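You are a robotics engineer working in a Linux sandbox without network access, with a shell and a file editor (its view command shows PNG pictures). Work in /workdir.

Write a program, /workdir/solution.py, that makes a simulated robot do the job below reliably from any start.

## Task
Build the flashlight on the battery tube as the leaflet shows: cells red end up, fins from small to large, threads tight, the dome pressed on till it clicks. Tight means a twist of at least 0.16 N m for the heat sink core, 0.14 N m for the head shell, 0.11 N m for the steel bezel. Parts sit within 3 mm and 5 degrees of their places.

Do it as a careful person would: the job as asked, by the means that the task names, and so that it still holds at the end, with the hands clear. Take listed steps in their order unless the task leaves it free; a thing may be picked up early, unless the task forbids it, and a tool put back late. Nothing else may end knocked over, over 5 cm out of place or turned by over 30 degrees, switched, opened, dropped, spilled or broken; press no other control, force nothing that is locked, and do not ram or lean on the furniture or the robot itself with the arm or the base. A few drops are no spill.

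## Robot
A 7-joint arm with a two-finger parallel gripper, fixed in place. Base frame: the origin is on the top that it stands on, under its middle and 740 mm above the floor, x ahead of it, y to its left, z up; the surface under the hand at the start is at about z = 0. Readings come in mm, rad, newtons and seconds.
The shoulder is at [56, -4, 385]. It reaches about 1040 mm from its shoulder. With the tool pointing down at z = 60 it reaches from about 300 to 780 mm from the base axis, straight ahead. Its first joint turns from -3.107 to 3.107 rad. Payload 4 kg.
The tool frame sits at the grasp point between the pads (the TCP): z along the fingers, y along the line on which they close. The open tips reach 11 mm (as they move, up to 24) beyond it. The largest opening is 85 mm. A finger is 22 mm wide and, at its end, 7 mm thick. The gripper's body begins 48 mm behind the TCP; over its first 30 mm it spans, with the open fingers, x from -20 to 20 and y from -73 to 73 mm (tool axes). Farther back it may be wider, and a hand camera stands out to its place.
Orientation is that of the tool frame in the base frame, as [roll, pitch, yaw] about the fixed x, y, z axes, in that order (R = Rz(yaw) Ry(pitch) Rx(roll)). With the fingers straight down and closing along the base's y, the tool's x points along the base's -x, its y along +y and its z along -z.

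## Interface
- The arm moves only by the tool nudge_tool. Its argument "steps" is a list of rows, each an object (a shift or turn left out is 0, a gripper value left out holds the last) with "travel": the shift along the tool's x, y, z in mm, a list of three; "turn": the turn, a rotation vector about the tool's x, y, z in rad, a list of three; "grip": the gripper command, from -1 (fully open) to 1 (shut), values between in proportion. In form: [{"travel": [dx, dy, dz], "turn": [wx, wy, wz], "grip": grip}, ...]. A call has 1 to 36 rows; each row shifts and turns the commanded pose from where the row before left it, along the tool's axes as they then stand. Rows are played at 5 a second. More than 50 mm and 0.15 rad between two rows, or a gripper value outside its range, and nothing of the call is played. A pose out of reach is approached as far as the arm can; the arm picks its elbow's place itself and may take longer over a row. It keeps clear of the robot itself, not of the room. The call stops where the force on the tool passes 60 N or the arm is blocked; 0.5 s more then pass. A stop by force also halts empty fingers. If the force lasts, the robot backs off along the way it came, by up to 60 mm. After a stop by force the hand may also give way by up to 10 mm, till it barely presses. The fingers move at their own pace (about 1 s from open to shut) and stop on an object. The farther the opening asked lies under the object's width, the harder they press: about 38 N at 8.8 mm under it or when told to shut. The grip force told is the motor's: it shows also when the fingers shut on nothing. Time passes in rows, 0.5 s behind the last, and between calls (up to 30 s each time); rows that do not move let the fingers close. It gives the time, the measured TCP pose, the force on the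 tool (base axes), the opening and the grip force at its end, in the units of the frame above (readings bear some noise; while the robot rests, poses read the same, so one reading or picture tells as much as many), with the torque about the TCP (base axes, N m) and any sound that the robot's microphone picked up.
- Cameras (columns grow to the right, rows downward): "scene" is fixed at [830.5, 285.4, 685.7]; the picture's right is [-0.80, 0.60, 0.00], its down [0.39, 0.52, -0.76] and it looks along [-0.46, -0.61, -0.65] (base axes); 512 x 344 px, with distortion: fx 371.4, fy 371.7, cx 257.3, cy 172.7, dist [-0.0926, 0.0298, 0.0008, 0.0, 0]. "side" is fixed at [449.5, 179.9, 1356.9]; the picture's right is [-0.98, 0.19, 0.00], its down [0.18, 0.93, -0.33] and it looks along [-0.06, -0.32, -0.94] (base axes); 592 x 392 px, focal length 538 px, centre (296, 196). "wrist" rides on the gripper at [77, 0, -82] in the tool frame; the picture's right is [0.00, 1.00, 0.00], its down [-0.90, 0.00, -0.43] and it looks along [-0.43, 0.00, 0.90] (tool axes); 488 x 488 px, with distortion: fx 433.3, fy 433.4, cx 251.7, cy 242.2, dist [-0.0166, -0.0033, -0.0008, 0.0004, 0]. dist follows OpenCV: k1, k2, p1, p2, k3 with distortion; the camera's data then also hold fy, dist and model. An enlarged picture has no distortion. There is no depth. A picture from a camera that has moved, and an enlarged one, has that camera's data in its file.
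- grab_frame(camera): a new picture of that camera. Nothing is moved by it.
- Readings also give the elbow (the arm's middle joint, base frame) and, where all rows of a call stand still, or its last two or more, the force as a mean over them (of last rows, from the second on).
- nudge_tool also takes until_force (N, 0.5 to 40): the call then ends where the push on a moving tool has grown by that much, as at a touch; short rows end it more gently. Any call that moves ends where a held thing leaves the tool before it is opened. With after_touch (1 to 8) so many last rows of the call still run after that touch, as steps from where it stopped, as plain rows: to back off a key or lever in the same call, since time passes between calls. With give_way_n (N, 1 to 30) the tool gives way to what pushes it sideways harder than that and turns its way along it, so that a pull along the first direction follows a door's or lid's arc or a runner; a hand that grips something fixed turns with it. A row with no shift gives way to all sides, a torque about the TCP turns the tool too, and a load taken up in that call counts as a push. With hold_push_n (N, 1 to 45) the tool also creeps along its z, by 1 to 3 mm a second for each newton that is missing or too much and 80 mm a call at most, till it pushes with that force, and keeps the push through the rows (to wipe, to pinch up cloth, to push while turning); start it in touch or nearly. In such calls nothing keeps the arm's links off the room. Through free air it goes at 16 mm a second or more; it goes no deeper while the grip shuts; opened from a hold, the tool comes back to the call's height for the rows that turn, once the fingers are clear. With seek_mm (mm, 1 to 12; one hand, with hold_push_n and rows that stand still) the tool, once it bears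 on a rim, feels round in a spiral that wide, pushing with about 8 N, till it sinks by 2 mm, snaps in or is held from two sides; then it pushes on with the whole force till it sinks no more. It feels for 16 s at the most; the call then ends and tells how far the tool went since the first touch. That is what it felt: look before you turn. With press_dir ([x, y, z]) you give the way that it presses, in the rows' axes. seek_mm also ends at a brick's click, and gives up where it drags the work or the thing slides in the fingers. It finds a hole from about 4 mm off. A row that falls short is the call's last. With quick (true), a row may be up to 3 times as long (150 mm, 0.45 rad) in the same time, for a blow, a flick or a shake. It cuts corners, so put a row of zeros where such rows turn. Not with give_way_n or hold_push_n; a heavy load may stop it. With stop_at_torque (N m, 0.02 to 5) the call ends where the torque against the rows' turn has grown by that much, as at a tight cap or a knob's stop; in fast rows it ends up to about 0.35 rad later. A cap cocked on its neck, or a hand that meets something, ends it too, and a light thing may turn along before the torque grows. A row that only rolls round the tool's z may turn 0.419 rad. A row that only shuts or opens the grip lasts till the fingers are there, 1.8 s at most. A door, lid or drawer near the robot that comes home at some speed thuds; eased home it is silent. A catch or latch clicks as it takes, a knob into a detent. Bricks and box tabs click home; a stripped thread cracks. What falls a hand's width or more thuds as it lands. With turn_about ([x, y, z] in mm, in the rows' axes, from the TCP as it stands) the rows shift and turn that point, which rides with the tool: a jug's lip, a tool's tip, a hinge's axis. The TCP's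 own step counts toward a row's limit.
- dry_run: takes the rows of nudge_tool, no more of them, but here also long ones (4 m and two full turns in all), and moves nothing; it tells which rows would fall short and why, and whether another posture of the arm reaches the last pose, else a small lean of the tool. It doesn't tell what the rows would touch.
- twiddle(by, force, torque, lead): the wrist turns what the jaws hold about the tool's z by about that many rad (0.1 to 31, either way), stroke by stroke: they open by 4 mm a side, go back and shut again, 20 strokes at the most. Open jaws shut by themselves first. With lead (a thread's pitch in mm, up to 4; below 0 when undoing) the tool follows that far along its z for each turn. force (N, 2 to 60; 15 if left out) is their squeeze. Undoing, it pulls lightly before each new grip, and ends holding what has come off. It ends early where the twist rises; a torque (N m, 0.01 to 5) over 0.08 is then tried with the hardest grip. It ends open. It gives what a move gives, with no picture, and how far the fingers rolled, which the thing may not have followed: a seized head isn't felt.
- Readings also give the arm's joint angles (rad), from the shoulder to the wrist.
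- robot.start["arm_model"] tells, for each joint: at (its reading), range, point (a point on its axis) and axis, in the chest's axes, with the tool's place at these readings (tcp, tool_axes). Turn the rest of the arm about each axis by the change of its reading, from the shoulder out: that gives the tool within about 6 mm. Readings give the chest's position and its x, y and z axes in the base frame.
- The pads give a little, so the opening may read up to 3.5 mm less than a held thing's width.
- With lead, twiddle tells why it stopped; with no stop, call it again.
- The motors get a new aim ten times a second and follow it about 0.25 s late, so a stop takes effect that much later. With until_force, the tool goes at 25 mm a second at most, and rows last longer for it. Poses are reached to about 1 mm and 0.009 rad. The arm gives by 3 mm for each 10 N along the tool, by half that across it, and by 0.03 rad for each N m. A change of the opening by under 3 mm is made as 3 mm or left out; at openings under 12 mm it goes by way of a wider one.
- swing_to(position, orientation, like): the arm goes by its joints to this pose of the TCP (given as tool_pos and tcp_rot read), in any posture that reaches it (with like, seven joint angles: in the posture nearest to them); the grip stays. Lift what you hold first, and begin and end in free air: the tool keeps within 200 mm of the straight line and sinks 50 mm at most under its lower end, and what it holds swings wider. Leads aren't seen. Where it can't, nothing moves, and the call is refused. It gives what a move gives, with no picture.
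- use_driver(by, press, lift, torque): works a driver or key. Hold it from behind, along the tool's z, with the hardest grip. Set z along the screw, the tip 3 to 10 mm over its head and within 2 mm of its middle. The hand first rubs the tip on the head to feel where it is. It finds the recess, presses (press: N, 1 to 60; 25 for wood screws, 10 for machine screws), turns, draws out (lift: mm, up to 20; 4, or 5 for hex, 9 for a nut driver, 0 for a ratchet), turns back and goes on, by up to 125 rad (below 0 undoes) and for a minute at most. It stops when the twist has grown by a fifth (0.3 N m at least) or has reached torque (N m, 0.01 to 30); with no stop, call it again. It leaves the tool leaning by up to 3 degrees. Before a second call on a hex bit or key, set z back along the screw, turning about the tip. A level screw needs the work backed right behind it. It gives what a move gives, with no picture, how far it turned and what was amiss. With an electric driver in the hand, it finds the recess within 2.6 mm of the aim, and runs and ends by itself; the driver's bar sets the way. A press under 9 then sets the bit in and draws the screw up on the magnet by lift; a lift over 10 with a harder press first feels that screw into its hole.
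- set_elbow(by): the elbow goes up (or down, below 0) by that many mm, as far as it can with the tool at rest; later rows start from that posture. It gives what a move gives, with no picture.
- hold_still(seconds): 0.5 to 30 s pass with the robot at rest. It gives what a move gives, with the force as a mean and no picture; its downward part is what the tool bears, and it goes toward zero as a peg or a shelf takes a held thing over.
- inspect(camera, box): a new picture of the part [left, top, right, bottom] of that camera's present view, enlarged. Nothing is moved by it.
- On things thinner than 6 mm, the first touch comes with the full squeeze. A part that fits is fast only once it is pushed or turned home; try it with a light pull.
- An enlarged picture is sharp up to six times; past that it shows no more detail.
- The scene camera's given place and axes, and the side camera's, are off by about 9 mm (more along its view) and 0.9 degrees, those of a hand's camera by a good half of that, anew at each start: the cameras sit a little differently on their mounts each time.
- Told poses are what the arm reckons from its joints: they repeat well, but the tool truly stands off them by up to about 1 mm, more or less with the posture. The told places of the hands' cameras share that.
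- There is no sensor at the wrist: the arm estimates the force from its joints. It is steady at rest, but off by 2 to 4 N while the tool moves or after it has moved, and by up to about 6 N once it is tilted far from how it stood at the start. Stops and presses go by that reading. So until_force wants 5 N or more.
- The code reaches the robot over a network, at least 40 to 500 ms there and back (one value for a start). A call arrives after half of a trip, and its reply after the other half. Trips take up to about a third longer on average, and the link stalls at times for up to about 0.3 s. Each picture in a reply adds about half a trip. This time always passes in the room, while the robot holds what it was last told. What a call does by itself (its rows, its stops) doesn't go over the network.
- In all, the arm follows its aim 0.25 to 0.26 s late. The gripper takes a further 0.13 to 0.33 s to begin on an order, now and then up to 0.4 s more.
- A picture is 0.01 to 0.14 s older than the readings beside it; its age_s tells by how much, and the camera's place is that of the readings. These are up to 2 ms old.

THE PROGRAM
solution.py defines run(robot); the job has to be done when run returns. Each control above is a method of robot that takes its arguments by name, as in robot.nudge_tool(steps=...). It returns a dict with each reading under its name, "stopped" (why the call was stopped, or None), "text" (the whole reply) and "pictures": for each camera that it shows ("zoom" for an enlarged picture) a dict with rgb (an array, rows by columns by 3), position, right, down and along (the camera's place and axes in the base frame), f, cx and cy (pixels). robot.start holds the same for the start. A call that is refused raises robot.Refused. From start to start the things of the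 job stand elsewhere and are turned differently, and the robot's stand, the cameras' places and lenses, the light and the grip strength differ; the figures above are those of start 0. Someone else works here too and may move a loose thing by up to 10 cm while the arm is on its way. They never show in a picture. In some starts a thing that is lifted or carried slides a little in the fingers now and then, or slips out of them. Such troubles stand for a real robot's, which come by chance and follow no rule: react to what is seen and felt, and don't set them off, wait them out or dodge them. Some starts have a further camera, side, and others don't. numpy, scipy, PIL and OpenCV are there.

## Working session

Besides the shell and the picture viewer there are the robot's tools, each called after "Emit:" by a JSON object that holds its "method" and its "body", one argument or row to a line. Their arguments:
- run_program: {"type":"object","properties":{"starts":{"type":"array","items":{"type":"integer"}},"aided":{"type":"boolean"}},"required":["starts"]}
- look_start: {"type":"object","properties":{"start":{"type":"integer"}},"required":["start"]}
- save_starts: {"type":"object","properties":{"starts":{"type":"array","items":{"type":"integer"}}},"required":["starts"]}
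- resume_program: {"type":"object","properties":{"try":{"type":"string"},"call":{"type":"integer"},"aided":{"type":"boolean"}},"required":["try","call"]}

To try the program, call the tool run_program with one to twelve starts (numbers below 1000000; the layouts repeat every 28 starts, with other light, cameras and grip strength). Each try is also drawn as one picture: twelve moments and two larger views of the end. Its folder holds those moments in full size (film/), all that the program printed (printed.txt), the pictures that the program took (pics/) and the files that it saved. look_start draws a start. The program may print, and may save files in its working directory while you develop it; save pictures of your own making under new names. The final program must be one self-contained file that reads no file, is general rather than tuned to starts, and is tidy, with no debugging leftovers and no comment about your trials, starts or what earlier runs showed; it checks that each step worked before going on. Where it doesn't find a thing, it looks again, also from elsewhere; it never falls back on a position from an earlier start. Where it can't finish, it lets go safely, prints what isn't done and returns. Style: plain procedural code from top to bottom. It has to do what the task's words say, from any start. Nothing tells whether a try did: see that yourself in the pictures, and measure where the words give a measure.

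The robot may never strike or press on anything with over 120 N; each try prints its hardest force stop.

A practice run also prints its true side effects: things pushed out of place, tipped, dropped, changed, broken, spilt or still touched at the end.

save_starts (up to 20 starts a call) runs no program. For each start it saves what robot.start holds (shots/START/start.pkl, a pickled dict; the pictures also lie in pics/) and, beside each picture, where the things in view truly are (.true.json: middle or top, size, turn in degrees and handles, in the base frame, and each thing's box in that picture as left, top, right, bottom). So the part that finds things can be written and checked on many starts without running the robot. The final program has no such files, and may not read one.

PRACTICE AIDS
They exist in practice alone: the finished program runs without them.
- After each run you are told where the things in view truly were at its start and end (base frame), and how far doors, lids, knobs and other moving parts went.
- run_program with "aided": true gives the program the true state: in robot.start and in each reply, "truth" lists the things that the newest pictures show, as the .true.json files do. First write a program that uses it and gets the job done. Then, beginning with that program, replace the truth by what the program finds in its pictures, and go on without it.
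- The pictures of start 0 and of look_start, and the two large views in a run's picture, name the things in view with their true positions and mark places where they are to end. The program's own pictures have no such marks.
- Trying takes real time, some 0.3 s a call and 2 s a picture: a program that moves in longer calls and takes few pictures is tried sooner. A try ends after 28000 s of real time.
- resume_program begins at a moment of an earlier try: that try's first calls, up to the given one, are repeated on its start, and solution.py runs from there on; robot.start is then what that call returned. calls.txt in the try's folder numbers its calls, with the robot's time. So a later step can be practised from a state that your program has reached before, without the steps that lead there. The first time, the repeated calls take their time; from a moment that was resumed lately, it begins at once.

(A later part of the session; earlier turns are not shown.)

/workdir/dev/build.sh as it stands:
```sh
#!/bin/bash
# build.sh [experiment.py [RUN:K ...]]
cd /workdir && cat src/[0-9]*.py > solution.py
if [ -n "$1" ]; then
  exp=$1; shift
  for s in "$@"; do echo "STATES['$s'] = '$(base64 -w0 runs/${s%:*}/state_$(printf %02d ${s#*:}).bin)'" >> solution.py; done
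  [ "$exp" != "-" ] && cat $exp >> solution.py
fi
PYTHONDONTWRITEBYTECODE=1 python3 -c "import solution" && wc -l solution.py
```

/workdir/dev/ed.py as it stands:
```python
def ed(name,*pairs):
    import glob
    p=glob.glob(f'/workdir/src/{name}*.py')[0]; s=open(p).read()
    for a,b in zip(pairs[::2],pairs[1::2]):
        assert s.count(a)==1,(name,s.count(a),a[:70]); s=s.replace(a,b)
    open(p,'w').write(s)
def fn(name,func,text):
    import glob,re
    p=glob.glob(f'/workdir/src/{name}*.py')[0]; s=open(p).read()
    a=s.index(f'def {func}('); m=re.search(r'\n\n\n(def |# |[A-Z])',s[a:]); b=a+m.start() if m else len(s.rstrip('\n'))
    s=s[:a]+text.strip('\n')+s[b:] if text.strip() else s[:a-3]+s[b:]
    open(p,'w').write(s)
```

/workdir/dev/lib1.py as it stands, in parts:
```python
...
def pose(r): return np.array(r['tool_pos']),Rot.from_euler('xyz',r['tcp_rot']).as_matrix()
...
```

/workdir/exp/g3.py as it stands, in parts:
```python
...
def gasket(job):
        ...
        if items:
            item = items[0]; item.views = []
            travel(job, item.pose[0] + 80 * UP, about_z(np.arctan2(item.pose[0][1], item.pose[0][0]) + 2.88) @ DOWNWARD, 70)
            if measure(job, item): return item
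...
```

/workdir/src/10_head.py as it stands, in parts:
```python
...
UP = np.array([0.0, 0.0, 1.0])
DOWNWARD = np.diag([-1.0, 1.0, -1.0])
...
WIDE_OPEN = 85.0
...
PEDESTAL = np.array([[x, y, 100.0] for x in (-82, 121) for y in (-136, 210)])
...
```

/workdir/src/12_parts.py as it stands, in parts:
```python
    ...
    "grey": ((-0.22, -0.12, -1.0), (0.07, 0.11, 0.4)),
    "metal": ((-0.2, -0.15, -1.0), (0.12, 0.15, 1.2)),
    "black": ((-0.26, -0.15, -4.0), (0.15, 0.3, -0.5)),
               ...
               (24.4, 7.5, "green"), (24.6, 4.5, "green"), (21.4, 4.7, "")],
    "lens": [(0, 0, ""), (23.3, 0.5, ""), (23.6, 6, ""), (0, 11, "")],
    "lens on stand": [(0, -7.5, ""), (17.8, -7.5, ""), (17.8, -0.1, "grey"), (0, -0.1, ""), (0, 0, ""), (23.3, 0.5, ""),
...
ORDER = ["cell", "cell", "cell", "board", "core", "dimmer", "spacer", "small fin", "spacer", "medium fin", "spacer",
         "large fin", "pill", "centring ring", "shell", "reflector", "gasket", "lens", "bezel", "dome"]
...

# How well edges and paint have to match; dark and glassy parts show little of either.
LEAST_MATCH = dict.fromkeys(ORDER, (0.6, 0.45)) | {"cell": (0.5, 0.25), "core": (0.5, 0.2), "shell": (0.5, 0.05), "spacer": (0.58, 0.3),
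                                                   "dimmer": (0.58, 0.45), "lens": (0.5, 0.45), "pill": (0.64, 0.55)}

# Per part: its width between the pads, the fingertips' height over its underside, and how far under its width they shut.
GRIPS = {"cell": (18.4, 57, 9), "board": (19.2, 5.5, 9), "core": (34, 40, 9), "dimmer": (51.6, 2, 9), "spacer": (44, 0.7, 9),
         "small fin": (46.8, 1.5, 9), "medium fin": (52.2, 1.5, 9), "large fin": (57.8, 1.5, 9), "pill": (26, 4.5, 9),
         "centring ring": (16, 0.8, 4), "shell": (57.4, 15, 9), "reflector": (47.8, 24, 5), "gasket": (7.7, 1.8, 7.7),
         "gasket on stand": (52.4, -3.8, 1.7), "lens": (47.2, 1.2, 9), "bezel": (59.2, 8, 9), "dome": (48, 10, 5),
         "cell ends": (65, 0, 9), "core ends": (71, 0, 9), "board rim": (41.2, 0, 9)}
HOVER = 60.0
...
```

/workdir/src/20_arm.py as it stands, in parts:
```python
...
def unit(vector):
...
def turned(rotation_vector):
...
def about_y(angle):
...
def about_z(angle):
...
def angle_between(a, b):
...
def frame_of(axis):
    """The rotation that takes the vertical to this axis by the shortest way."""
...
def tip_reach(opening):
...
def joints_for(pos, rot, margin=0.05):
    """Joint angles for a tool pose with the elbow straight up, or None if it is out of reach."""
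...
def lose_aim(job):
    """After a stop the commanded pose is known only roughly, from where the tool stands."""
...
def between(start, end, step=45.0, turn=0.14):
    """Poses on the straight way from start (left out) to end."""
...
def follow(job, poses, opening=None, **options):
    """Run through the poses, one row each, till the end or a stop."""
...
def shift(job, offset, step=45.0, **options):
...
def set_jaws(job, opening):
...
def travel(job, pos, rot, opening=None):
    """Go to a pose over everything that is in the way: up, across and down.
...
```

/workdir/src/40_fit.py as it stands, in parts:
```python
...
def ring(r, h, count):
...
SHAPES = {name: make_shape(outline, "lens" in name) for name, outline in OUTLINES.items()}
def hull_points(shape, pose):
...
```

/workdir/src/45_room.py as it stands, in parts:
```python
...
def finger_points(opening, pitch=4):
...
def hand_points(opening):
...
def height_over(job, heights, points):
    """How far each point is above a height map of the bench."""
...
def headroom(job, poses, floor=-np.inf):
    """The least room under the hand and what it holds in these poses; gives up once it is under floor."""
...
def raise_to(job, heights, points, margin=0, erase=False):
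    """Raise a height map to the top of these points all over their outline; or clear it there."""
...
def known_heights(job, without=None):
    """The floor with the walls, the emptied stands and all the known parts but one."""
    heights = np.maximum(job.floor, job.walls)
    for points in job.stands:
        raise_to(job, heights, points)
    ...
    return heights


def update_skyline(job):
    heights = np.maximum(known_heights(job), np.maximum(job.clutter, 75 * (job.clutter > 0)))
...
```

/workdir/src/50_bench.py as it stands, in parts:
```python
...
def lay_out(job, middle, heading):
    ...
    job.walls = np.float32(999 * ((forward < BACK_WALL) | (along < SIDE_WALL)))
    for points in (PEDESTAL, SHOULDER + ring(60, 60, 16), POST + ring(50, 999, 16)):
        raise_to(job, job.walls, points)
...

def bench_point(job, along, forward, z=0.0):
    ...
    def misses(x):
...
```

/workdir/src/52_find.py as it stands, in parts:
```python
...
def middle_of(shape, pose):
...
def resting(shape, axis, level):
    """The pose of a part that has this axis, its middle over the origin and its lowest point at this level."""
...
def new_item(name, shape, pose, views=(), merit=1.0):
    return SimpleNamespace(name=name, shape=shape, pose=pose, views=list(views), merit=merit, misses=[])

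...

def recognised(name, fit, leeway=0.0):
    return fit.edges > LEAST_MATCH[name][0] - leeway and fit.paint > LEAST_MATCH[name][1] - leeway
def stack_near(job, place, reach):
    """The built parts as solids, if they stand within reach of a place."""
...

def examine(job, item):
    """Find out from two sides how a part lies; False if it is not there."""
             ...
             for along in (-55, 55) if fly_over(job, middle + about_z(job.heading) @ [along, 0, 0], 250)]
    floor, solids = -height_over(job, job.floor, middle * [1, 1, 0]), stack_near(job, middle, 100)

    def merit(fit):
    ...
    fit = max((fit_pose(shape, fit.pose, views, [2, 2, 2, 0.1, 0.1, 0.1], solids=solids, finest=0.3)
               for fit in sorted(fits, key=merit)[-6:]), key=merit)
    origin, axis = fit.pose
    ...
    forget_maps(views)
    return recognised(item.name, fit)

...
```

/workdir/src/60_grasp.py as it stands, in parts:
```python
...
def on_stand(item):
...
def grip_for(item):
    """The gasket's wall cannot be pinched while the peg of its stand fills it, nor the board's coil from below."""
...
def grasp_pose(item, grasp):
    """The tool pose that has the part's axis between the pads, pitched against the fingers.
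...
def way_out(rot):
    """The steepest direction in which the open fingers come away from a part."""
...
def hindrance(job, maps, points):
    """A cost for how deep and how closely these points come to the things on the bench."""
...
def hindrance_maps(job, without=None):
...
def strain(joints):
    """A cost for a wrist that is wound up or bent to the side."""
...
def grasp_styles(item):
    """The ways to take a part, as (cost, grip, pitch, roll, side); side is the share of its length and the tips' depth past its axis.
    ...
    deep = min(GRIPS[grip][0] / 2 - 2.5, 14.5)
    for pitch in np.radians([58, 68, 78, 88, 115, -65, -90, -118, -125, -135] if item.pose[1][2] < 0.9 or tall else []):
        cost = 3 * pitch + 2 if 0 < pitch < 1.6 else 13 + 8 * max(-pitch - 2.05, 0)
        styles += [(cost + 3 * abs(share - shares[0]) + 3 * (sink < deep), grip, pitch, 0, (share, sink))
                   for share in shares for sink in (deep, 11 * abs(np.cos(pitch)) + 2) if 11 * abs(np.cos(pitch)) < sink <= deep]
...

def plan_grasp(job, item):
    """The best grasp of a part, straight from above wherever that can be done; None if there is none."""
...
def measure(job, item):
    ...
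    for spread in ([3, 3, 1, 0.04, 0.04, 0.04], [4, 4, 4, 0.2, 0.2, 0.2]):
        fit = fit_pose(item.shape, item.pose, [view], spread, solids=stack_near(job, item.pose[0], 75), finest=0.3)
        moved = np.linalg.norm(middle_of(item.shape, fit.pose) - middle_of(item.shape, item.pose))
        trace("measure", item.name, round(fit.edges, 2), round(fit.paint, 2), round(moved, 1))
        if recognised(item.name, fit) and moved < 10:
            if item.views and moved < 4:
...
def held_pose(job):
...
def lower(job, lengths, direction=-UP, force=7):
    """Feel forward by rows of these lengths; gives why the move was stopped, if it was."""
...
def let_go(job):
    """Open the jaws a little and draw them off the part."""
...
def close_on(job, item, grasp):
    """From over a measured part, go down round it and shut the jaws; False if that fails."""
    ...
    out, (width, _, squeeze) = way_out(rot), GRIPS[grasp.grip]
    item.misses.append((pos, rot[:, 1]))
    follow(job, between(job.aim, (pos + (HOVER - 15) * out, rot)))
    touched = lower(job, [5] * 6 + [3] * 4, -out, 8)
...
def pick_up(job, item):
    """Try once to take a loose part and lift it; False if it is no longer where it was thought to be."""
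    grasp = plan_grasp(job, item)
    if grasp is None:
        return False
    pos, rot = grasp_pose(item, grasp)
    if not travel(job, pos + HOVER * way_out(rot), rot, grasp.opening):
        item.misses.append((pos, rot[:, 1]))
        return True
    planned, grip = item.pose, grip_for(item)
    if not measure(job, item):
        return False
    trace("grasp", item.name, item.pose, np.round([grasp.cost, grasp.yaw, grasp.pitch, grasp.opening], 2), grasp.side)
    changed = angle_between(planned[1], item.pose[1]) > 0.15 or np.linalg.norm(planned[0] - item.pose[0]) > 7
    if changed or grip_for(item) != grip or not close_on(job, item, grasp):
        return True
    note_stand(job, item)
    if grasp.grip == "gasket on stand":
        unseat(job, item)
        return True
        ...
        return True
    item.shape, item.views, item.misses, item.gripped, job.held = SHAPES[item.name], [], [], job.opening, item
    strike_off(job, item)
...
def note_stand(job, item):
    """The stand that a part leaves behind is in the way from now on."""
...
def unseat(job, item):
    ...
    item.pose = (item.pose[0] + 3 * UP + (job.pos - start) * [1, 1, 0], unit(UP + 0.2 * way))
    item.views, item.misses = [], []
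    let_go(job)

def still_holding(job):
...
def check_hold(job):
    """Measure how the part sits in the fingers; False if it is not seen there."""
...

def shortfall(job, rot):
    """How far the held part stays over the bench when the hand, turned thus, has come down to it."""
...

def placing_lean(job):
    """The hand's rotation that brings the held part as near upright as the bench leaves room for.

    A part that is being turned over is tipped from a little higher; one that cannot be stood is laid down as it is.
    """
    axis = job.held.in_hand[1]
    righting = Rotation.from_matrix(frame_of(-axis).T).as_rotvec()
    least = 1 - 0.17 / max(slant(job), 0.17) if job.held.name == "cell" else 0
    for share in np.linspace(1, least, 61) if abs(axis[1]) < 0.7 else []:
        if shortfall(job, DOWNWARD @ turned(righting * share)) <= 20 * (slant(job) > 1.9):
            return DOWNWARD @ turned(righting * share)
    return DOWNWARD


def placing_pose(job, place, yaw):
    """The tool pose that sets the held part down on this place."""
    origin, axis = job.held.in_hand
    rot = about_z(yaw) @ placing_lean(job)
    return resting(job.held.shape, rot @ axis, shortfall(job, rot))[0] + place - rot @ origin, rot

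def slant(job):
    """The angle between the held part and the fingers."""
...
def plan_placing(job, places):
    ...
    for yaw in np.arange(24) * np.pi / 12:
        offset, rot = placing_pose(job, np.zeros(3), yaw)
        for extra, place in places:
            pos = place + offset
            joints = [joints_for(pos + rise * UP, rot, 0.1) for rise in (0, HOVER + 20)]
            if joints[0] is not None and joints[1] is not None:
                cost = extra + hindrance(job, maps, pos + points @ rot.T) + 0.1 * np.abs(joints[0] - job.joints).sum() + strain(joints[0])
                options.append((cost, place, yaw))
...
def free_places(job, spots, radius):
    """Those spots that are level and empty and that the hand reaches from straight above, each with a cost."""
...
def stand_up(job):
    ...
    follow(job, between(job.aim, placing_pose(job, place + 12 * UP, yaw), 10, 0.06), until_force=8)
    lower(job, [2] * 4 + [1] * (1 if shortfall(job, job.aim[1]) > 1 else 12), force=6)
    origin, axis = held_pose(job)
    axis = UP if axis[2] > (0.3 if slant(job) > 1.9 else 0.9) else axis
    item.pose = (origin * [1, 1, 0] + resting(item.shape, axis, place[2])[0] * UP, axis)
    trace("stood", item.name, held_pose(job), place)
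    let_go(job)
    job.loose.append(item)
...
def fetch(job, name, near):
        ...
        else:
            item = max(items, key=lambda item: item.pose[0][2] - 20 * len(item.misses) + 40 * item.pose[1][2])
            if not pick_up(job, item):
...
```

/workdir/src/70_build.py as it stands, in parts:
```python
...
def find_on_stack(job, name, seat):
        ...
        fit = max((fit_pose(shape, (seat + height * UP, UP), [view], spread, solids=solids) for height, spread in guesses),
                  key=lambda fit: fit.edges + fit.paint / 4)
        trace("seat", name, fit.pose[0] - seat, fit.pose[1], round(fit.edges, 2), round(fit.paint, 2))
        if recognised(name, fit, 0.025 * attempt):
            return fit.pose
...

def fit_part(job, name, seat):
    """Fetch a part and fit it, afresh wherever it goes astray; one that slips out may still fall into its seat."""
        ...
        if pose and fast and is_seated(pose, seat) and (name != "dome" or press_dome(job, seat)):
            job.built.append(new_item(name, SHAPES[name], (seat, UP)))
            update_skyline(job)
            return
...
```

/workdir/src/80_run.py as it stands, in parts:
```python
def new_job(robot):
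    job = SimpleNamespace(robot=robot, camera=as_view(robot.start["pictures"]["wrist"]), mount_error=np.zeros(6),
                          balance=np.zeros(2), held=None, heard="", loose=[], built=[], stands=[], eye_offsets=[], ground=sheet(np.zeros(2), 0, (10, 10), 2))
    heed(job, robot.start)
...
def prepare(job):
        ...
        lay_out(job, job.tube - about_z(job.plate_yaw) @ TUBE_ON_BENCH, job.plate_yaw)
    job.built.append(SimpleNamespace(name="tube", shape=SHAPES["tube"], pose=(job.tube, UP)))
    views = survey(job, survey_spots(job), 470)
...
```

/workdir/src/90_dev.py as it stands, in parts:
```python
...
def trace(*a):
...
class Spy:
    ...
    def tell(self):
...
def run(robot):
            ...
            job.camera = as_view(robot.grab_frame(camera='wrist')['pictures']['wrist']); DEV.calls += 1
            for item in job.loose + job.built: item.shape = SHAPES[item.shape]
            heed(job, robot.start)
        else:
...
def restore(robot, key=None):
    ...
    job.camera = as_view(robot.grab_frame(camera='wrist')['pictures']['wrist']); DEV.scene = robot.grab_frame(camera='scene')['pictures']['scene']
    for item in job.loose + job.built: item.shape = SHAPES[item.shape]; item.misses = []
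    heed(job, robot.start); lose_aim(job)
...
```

```bash
cd /workdir && cat > dev/e1.py <<'EOF'
from ed import *
ed('10', '''    "metal": (''', '''    "glass": ((-0.3, -0.14, -0.9), (-0.02, 0.17, 0.4)),
    "metal": (''')
ed('12', '''"lens": [(0, 0, ""), (23.3, 0.5, ""), (23.6, 6, ""), (0, 11, "")],''', '''"lens": [(0, 0, ""), (23.3, 0.5, ""), (23.6, 6, ""), (20, 7.2, "glass~"), (0, 11, "")],''',
'''# How well edges and paint have to match; dark and glassy parts show little of either.
LEAST_MATCH = dict.fromkeys(ORDER, (0.6, 0.45)) | {"cell": (0.5, 0.25), "core": (0.5, 0.2), "shell": (0.5, 0.05), "spacer": (0.58, 0.3),
                                                   "dimmer": (0.58, 0.45), "lens": (0.5, 0.45), "pill": (0.64, 0.55)}
''', '''# How well a part has to match: its paint, and its edges and half its paint together. Dark parts show little of either.
LEAST_MATCH = dict.fromkeys(ORDER, (0.25, 0.9)) | {"cell": (0.24, 0.66), "core": (0.15, 0.68), "shell": (0.05, 0.6),
                                                   "spacer": (0.25, 0.82), "lens": (0.5, 0.85)}
''')
fn('52', 'recognised', '''
def recognised(job, name, fit):
    """Whether a fit shows the part, and has not caught on one that is already built in."""
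    shape, (least_paint, least_sum) = SHAPES[name], LEAST_MATCH[name]
    middle = middle_of(shape, fit.pose)
    buried = stack_near(job, middle, 25) and middle[2] < job.seat[2] + min(shape.height / 2, shape.radius) - 6
    twin = any(item.name == name and np.linalg.norm(middle - middle_of(shape, item.pose)) < 6 for item in job.built)
    return fit.edges > 0.48 and fit.paint > least_paint and fit.edges + fit.paint / 2 > least_sum and not buried and not twin
''')
ed('52', 'return recognised(item.name, fit)', 'return recognised(job, item.name, fit)', ', merit=merit, misses=[])', ', merit=merit)',
'''    floor, solids = -height_over(job, job.floor, middle * [1, 1, 0]), stack_near(job, middle, 100)
''', '''    floor, solids = -height_over(job, job.floor, middle * [1, 1, 0]), solids_round(job, item)
''',
'''def examine(job, item):''', '''def solids_round(job, item):
    """The known things that may hide some of a loose part."""
    near = [other for other in job.loose if other is not item and np.linalg.norm(other.pose[0] - item.pose[0]) < 90]
    return stack_near(job, item.pose[0], 90) + [(other.shape, other.pose) for other in near]


def examine(job, item):''',
'''               for fit in sorted(fits, key=merit)[-6:]), key=merit)''', '''               for fit in sorted(fits, key=merit)[-6:]), key=lambda fit: merit(fit) + recognised(job, item.name, fit))''')
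ed('45', '''    heights = np.maximum(job.floor, job.walls)
''', '''    heights = np.maximum(job.floor, np.maximum(job.walls, job.stack))
''', 'for item in job.loose + job.built:\n        if item is not without', 'for item in job.loose:\n        if item is not without',
'''def update_skyline(job):''', '''def add_to_stack(job, name, seat):
    job.built.append(new_item(name, SHAPES[name], (seat, UP)))
    for r, h in SHAPES[name].corners:
        raise_to(job, job.stack, seat + ring(r, h, 24))


def update_skyline(job):''')
ed('50', '''    for points in (PEDESTAL,''', '''    job.stack = np.zeros_like(job.walls)
    for points in (PEDESTAL,''')
ed('80', '''    job.built.append(SimpleNamespace(name="tube", shape=SHAPES["tube"], pose=(job.tube, UP)))''', '''    add_to_stack(job, "tube", job.tube)''',
'stands=[], eye_offsets', 'stands=[], misses=[], eye_offsets',
'''        fit_part(job, name, seat)''', '''        job.seat = seat
        fit_part(job, name, seat)''')
ed('70', '''            job.built.append(new_item(name, SHAPES[name], (seat, UP)))
''', '''            add_to_stack(job, name, seat)
''', '''                  key=lambda fit: fit.edges + fit.paint / 4)''', '''                  key=lambda fit: fit.edges + fit.paint / 4 + recognised(job, name, fit))''',
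'recognised(name, fit, 0.025 * attempt)', 'recognised(job, name, fit)')
ed('60', 'solids=stack_near(job, item.pose[0], 75), finest=0.3)', 'solids=solids_round(job, item), finest=0.3)', 'if recognised(item.name, fit) and', 'if recognised(job, item.name, fit) and',
'    item.misses.append((pos, rot[:, 1]))\n    follow', '    follow',
'    item.views, item.misses = [], []\n', '    item.views = []\n',
'item.shape, item.views, item.misses, item.gripped, job.held = SHAPES[item.name], [], [], job.opening, item', 'item.shape, item.views, item.gripped, job.held = SHAPES[item.name], [], job.opening, item',
'''item.pose[0][2] - 20 * len(item.misses) + 40''', '''item.pose[0][2] - 20 * misses_at(job, item) + 40''',
'''    for pitch in np.radians([58, 68, 78, 88, 115, -65, -90, -118, -125, -135] if item.pose[1][2] < 0.9 or tall else []):
        cost = 3 * pitch + 2 if 0 < pitch < 1.6 else 13 + 8 * max(-pitch - 2.05, 0)
        styles += [(cost + 3 * abs(share - shares[0]) + 3 * (sink < deep), grip''',
'''    for pitch in np.radians([58, 68, 78, 88, 115, -65, -90, -112, -118, -125, -135] if item.pose[1][2] < 0.9 or tall else []):
        cost = 3 * pitch + 2 if 0 < pitch < 1.6 else 13 + 12 * max(-pitch - 1.95, 0)
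        styles += [(cost + 3 * abs(share - shares[0]) + 3 * (sink < deep and pitch > -1.9), grip''')
fn('60', 'plan_grasp', '''
def hits_stack(job, points):
    return height_over(job, job.stack, points)[points[:, 2] > 10].min() < -2


def misses_at(job, item):
    return sum(np.linalg.norm(pos - middle_of(item.shape, item.pose)) < 45 for pos, _ in job.misses)


def plan_grasp(job, item):
    """The best grasp of a part, straight from above wherever that can be done; None if there is none."""
    maps, grasps = hindrance_maps(job, item), []
    for cost, grip, pitch, roll, side in grasp_styles(item):
        for play in (18, 8):
            width = GRIPS[grip][0]
            opening = min(width + play, WIDE_OPEN)
            hand = np.vstack([finger_points(opening), finger_points(width), hand_points(opening)])
            for yaw in np.arange(24) * np.pi / 12:
                grasp = SimpleNamespace(grip=grip, yaw=yaw, pitch=pitch, roll=roll, side=side, opening=opening)
                pos, rot = grasp_pose(item, grasp)
                if rot[2, 2] > -0.36 or abs(rot[2, 1]) > 0.6:
                    continue
                joints, points = [joints_for(pos + rise * way_out(rot), rot, 0.08) for rise in (0, HOVER)], pos + hand @ rot.T
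                if joints[0] is None or joints[1] is None or hits_stack(job, points):
                    continue
                tried = sum(np.linalg.norm(pos - other) < 8 and abs(rot[:, 1] @ closing) > 0.95 for other, closing in job.misses)
                grasp.trouble = hindrance(job, maps, points) + 2.5 * tried ** 2
                grasp.cost = cost + grasp.trouble + 3 * abs(rot[2, 1]) + 2 * (1 + rot[2, 2]) + strain(joints[0]) + 0.6 * (play < 18)
                grasps.append(grasp)
    return min(grasps, key=lambda grasp: grasp.cost, default=None)


def drag_clear(job, item):
    """Slide a part out into the open with the shut fingertips pressed on its top; False if the hand has no room for that."""
    maps, hull = hindrance_maps(job, item), hull_points(item.shape, item.pose)
    heights, hand = np.maximum(known_heights(job, item), job.clutter), np.vstack([finger_points(0), hand_points(0)])
    around = middle_of(item.shape, item.pose) * [1, 1, 0] + ring(item.shape.radius + 20, hull[:, 2].min(), 32)

    def blocked(points):
        return (height_over(job, heights, points) < -2.5).mean()

    step = min(ring(45, 0, 16), key=lambda step: blocked(around + step) + sum(3 * blocked(hull + share * step) for share in (0.2, 0.5, 1)))
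    options = []
    for point in hull[hull[:, 2] > hull[:, 2].max() - 1.5]:
        for rot in (about_z(yaw) @ DOWNWARD for yaw in np.arange(12) * np.pi / 6):
            pos = point + tip_reach(0) * UP
            joints = [joints_for(pos + offset, rot, 0.08) for offset in (step, 30 * UP)]
            points = np.vstack([pos + share * step + hand @ rot.T for share in (0, 0.5, 1)])
            if joints[0] is not None and joints[1] is not None and not hits_stack(job, points):
                options.append((hindrance(job, maps, points) + strain(joints[0]) + point @ step / 2000, pos, rot))
    if not options:
        return False
    _, pos, rot = min(options, key=lambda option: option[0])
    if not travel(job, pos + 30 * UP, rot, 0):
        return False
    if lower(job, [4] * 5 + [1.5] * 10, force=6) and job.pos[2] < pos[2] + 5:
        follow(job, between(job.aim, (job.aim[0] + step, rot), 6), hold_push_n=8)
        lose_aim(job)
        item.pose = (item.pose[0] + step, item.pose[1])
    trace("dragged", item.name, step, job.pos - pos)
    job.misses.clear()
    shift(job, HOVER * UP, 20)
    return True
''')
ed('60', '''    grasp = plan_grasp(job, item)
    if grasp is None:
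        return False
    pos, rot = grasp_pose(item, grasp)
    if not travel(job, pos + HOVER * way_out(rot), rot, grasp.opening):
        item.misses.append((pos, rot[:, 1]))
        return True
''', '''    grasp = plan_grasp(job, item)
    hemmed_in = grasp is None or grasp.trouble > 13 or misses_at(job, item) > 3
    lies_free = not (on_stand(item) or stack_near(job, item.pose[0], 30) or item.name == "cell" and item.pose[1][2] > 0.9)
    if hemmed_in and lies_free and drag_clear(job, item) or grasp is None:
        return False
    pos, rot = grasp_pose(item, grasp)
    job.misses.append((pos, rot[:, 1]))
    if not travel(job, pos + HOVER * way_out(rot), rot, grasp.opening):
        return True
''', '''    changed = angle_between(planned[1], item.pose[1]) > 0.15 or np.linalg.norm(planned[0] - item.pose[0]) > 7
    if changed or grip_for(item) != grip or not close_on(job, item, grasp):
        return True
    note_stand(job, item)
''', '''    changed = angle_between(planned[1], item.pose[1]) > 0.15 or np.linalg.norm(planned[0] - item.pose[0]) > 7
    if changed or grip_for(item) != grip or not close_on(job, item, grasp):
        return True
    job.misses.clear()
    note_stand(job, item)
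''', '''resting(job.held.shape, rot @ axis, shortfall(job, rot))[0]''', '''resting(job.held.shape, rot @ axis, 0)[0]''')
fn('60', 'shortfall', '')
fn('60', 'placing_lean', '''
def placing_lean(job):
    """The hand's rotation that brings the held part as near upright as the bench leaves room for; if it cannot stand, it stays level."""
    axis = job.held.in_hand[1]
    hull, hand = hull_points(job.held.shape, job.held.in_hand), hand_points(job.opening)
    righting = Rotation.from_matrix(frame_of(-axis).T).as_rotvec()
    least = 1 - 0.17 / max(slant(job), 0.17) if job.held.name == "cell" else 0
    for share in np.linspace(1, least, 61) if abs(axis[1]) < 0.7 else []:
        rot = DOWNWARD @ turned(righting * share)
        if (hand @ rot[2]).min() > (hull @ rot[2]).min() + 3:
            return rot
    return DOWNWARD


def tipping_pull(job, rot):
    """The level move that tips a part onto its underside as the jaws open, if it can only be set down on its rim."""
    axis = rot @ job.held.in_hand[1]
    return -45 * unit(axis * [1, 1, 0]) if slant(job) > 1.9 and axis[2] < 0.9 else np.zeros(3)
''')
ed('60', '''        offset, rot = placing_pose(job, np.zeros(3), yaw)
''', '''        offset, rot = placing_pose(job, np.zeros(3), yaw)
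        swept = np.vstack([points @ rot.T, points @ rot.T + tipping_pull(job, rot)])
''', 'hindrance(job, maps, pos + points @ rot.T) + 0.1 * np.abs', 'hindrance(job, maps, pos + swept) + 0.1 * np.abs',
'''    lower(job, [2] * 4 + [1] * (1 if shortfall(job, job.aim[1]) > 1 else 12), force=6)
    origin, axis = held_pose(job)
    axis = UP if axis[2] > (0.3 if slant(job) > 1.9 else 0.9) else axis
    item.pose = (origin * [1, 1, 0] + resting(item.shape, axis, place[2])[0] * UP, axis)
    trace("stood", item.name, held_pose(job), place)
''', '''    lower(job, [2] * 4 + [1] * 12, force=6)
    (origin, axis), pull = held_pose(job), tipping_pull(job, job.rot)
    trace("stood", item.name, held_pose(job), place)
    if pull.any():
        follow(job, between(job.aim, (job.aim[0] + pull, job.aim[1]), 15), min(job.opening + 12, WIDE_OPEN))
    axis = UP if axis[2] > 0.9 or pull.any() else axis
    item.pose = ((origin + pull) * [1, 1, 0] + resting(item.shape, axis, place[2])[0] * UP, axis)
''')
ed('90', "item.shape = SHAPES[item.shape]; item.misses = []", "item.shape = SHAPES[item.shape]")
EOF
dev/py dev/e1.py && grep -n "misses" src/*.py | grep -v "^src/50" | cut -c1-170; cat > exp/juggle.py <<'EOF'
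KINDS = ['board', 'pill', 'centring ring', 'dome', 'bezel', 'shell', 'reflector', 'lens']
TILT = 1.0
def toss(job, place, height, tilt):
    r = DEV.random
    for _ in range(40):
        rot = about_z(r.uniform(0, 6.28)) @ DOWNWARD @ about_y(tilt * r.uniform(0.6, 1.3))
        pos = place + height * UP
        j = joints_for(pos, rot, 0.15)
        if j is not None and abs(j[4]) < 1.1 and headroom(job, [(pos, rot)]) > 0 and travel(job, pos, rot): break
    if not still_holding(job): return
    set_jaws(job, min(job.opening + 15, 85)); job.robot.hold_still(seconds=1); job.robot.tell(); job.held = None
def build(job):
    r = DEV.random; job.seat = job.tube + 81 * UP
    for name in KINDS:
        try:
            fetch(job, name, None)
            spots = [bench_point(job, a, f) for a in range(-240, 241, 30) for f in range(-60, 181, 30)]
            places = free_places(job, spots, 40)
            toss(job, places[r.integers(len(places))][1], r.uniform(110, 190), TILT)
            fetch(job, name, job.pos if not job.held else None)
            check_hold(job); trace('---- checkpoint recovered', name)
            stand_up(job)
        except RuntimeError as e:
            trace('FAILED', e)
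            if job.held: let_go(job)
EOF
dev/build.sh exp/juggle.py
```

```text
1827 solution.pyTraceback (most recent call last):
  File "/workdir/dev/e1.py", line 2, in <module>
    ed('10', '''    "metal": (''', '''    "glass": ((-0.3, -0.14, -0.9), (-0.02, 0.17, 0.4)),
    ~~^^^^^^^^^^^^^^^^^^^^^^^^^^^^^^^^^^^^^^^^^^^^^^^^^^^^^^^^^^^^^^^^^^^^^^^^^^^^^^^^^^^^^^^
        "metal": (''')
        ^^^^^^^^^^^^^^
  File "/workdir/dev/ed.py", line 5, in ed
    assert s.count(a)==1,(name,s.count(a),a[:70]); s=s.replace(a,b)
           ^^^^^^^^^^^^^
AssertionError: ('10', 0, '    "metal": (')
```

```bash
cd /workdir && sed -i "s/^ed('10', '''    \"metal\"/ed('12', '''    \"metal\"/" dev/e1.py && dev/py dev/e1.py && grep -n "misses" src/*.py | grep -v "^src/50" | cut -c1-170; dev/build.sh exp/juggle.py; python3 -m pyflakes solution.py 2>/dev/null | head
```

```text
src/60_grasp.py:87:def misses_at(job, item):
src/60_grasp.py:88:    return sum(np.linalg.norm(pos - middle_of(item.shape, item.pose)) < 45 for pos, _ in job.misses)
src/60_grasp.py:107:                tried = sum(np.linalg.norm(pos - other) < 8 and abs(rot[:, 1] @ closing) > 0.95 for other, closing in job.misses)
src/60_grasp.py:142:    job.misses.clear()
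src/60_grasp.py:208:    hemmed_in = grasp is None or grasp.trouble > 13 or misses_at(job, item) > 3
src/60_grasp.py:213:    job.misses.append((pos, rot[:, 1]))
src/60_grasp.py:223:    job.misses.clear()
src/60_grasp.py:405:            item = max(items, key=lambda item: item.pose[0][2] - 20 * misses_at(job, item) + 40 * item.pose[1][2])
src/70_build.py:6:    """Bring the held part's underside over the place; the arm misses small moves, so it sinks as it corrects."""
src/80_run.py:5:                          balance=np.zeros(2), held=None, heard="", loose=[], built=[], stands=[], misses=[], eye_offsets=[], ground=sheet(np.zeros(2), 0,
1892 solution.py
```

Emit:
{"method": "run_program", "body": {
  "starts": [0,14,25],
  "aided": true
}}

```text
start 0: the program ran to its end; ended at 1480 s after 908 calls; force stops 0; side effects: none; picture: runs/041_start0/film.png
truly, at the start (base frame, mm): yellow cell middle [406.0, -414.0, 38.0], turned -177.0 degrees; yellow cell middle [358.0, -417.0, 38.0], turned -137.0 degrees; yellow cell middle [270.0, -89.0, 33.0], turned -133.0 degrees; driver board middle [635.0, -105.0, 7.0], turned 36.0 degrees; dimmer ring middle [444.0, -323.0, 9.0], turned -33.0 degrees; spacer ring middle [669.0, -257.0, 17.0], turned 179.0 degrees; small copper fin middle [584.0, -337.0, 18.0], turned 179.0 degrees; spacer ring middle [668.0, -339.0, 17.0], turned 179.0 degrees; medium copper fin middle [583.0, -419.0, 18.0], turned 179.0 degrees; spacer ring middle [667.0, -421.0, 17.0], turned 179.0 degrees; large copper fin middle [585.0, -255.0, 18.0], turned 179.0 degrees; led pill middle [367.0, -155.0, 7.0], turned 94.0 degrees; reflector middle [30.0, -422.0, 22.0], turned 156.0 degrees; glow gasket middle [135.0, -333.0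, 15.0], turned -180.0 degrees; domed lens middle [135.0, -251.0, 19.0], turned -180.0 degrees; heat sink core middle [503.0, -205.0, 25.0], turned 106.0 degrees
truly, at the end (base frame, mm): yellow cell middle [406.0, -414.0, 38.0], turned -177.0 degrees; yellow cell middle [358.0, -417.0, 38.0], turned -137.0 degrees; yellow cell middle [269.0, -88.0, 33.0], turned -130.0 degrees; driver board middle [489.0, -91.0, 7.0], turned -40.0 degrees; dimmer ring middle [444.0, -323.0, 9.0], turned -33.0 degrees; spacer ring middle [669.0, -257.0, 17.0], turned 179.0 degrees; small copper fin middle [584.0, -337.0, 18.0], turned 179.0 degrees; spacer ring middle [668.0, -339.0, 17.0], turned 179.0 degrees; medium copper fin middle [583.0, -419.0, 18.0], turned 179.0 degrees; spacer ring middle [667.0, -421.0, 17.0], turned 179.0 degrees; large copper fin middle [585.0, -255.0, 18.0], turned 179.0 degrees; centring ring middle [429.0, -122.0, 3.0], turned -16.0 degrees; reflector middle [68.0, -392.0, 22.0], turned -133.0 degrees; glow gasket middle [135.0, -333.0, 15.0], turned -180.0 degrees; domed lens middle [517.0, -361.0, 11.0], turned -135.0 degrees; heat sink core middle [503.0, -205.0, 25.0], turned 106.0 degrees
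[552 939s] FAILED the pill was not found
[892 1480s] DONE

start 14: the program ran to its end; ended at 916 s after 504 calls; force stops 0; side effects: th lens is still touched; picture: runs/041_start14/film.png
truly, at the start (base frame, mm): yellow cell middle [433.0, -271.0, 33.0], turned 2.0 degrees; yellow cell middle [403.0, -330.0, 38.0], turned -143.0 degrees; yellow cell middle [348.0, -248.0, 33.0], turned 25.0 degrees; driver board middle [367.0, -89.0, 7.0], turned -137.0 degrees; dimmer ring middle [551.0, -258.0, 11.0], turned -172.0 degrees; spacer ring middle [706.0, -154.0, 17.0], turned -172.0 degrees; small copper fin middle [634.0, -246.0, 18.0], turned -172.0 degrees; spacer ring middle [717.0, -235.0, 17.0], turned -172.0 degrees; medium copper fin middle [645.0, -328.0, 18.0], turned -172.0 degrees; spacer ring middle [729.0, -316.0, 17.0], turned -172.0 degrees; large copper fin middle [622.0, -165.0, 18.0], turned -172.0 degrees; led pill middle [352.0, -11.0, 7.0], turned -2.0 degrees; reflector middle [-42.0, -231.0, 16.0], turned 125.0 degrees; glow gasket middle [185.0, -233.0, 15.0], turned -180.0 degrees; domed lens middle [185.0, -151.0, 19.0], turned -180.0 degrees; heat sink core middle [562.0, -339.0, 42.0], turned -172.0 degrees
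truly, at the end (base frame, mm): yellow cell middle [433.0, -271.0, 33.0], turned 2.0 degrees; yellow cell middle [403.0, -330.0, 38.0], turned -143.0 degrees; yellow cell middle [348.0, -248.0, 33.0], turned 25.0 degrees; driver board middle [479.0, -81.0, 7.0], turned -16.0 degrees; dimmer ring middle [551.0, -258.0, 11.0], turned -172.0 degrees; spacer ring middle [706.0, -154.0, 17.0], turned -172.0 degrees; small copper fin middle [634.0, -246.0, 18.0], turned -172.0 degrees; spacer ring middle [717.0, -235.0, 17.0], turned -172.0 degrees; medium copper fin middle [645.0, -328.0, 18.0], turned -172.0 degrees; spacer ring middle [729.0, -316.0, 17.0], turned -172.0 degrees; large copper fin middle [622.0, -165.0, 18.0], turned -172.0 degrees; led pill middle [240.0, -294.0, 13.0], turned -170.0 degrees; reflector middle [269.0, -233.0, 22.0], turned 73.0 degrees; glow gasket middle [185.0, -233.0, 15.0], turned -180.0 degrees; domed lens middle [389.0, -262.0, 55.0], turned -155.0 degrees; heat sink core middle [562.0, -339.0, 42.0], turned -172.0 degrees
[490 916s] FAILED b) ~~~~~^^^^^ File "solution.py", line 1886, in build toss(job, places[r.integers(len(places))][1], r.uniform(110, 190), TILT) ~~~~~~~~~~^^^^^^^^^^^^^ File "numpy/random/_generator.pyx", line 677, in numpy.random._generator.Generator.integers File "numpy/random/_bounded_integers.pyx", line 1334, in numpy.random._bounded_integers._rand_int64 ValueError: high <= 0

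start 25: the program ran to its end; ended at 251 s after 158 calls; force stops 0; side effects: th pill is still touched; picture: runs/041_start25/film.png
truly, at the start (base frame, mm): yellow cell middle [461.0, -263.0, 33.0], turned -175.0 degrees; yellow cell middle [411.0, -239.0, 33.0], turned 70.0 degrees; yellow cell middle [291.0, -33.0, 33.0], turned 122.0 degrees; driver board middle [786.0, -199.0, 7.0], turned 12.0 degrees; dimmer ring middle [531.0, -233.0, 11.0], turned -180.0 degrees; spacer ring middle [699.0, -151.0, 17.0], turned -180.0 degrees; small copper fin middle [615.0, -233.0, 18.0], turned -180.0 degrees; spacer ring middle [699.0, -233.0, 17.0], turned -180.0 degrees; medium copper fin middle [615.0, -315.0, 18.0], turned -180.0 degrees; spacer ring middle [699.0, -315.0, 17.0], turned -180.0 degrees; large copper fin middle [615.0, -151.0, 18.0], turned -180.0 degrees; led pill middle [351.0, -237.0, 7.0], turned -11.0 degrees; centring ring middle [269.0, -233.0, 17.0], turned -180.0 degrees; reflector middle [-2.0, -189.0, 16.0], turned -25.0 degrees; glow gasket middle [185.0, -233.0, 15.0], turned -180.0 degrees; domed lens middle [185.0, -151.0, 19.0], turned -180.0 degrees
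truly, at the end (base frame, mm): yellow cell middle [461.0, -263.0, 33.0], turned -175.0 degrees; yellow cell middle [411.0, -239.0, 33.0], turned 70.0 degrees; yellow cell middle [291.0, -33.0, 33.0], turned 122.0 degrees; driver board middle [239.0, -292.0, 13.0], turned -177.0 degrees; dimmer ring middle [531.0, -233.0, 11.0], turned -180.0 degrees; spacer ring middle [699.0, -151.0, 17.0], turned -180.0 degrees; small copper fin middle [615.0, -233.0, 18.0], turned -180.0 degrees; spacer ring middle [699.0, -233.0, 17.0], turned -180.0 degrees; medium copper fin middle [615.0, -315.0, 18.0], turned -180.0 degrees; spacer ring middle [699.0, -315.0, 17.0], turned -180.0 degrees; large copper fin middle [615.0, -151.0, 18.0], turned -180.0 degrees; led pill middle [539.0, -172.0, 63.0], turned -7.0 degrees; centring ring middle [269.0, -233.0, 17.0], turned -180.0 degrees; reflector middle [-2.0, -189.0, 16.0], turned -25.0 degrees; glow gasket middle [185.0, -233.0, 15.0], turned -180.0 degrees; domed lens middle [185.0, -151.0, 19.0], turned -180.0 degrees
[156 251s] FAILED b) ~~~~~^^^^^ File "solution.py", line 1886, in build toss(job, places[r.integers(len(places))][1], r.uniform(110, 190), TILT) ~~~~~~~~~~^^^^^^^^^^^^^ File "numpy/random/_generator.pyx", line 677, in numpy.random._generator.Generator.integers File "numpy/random/_bounded_integers.pyx", line 1334, in numpy.random._bounded_integers._rand_int64 ValueError: high <= 0
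```

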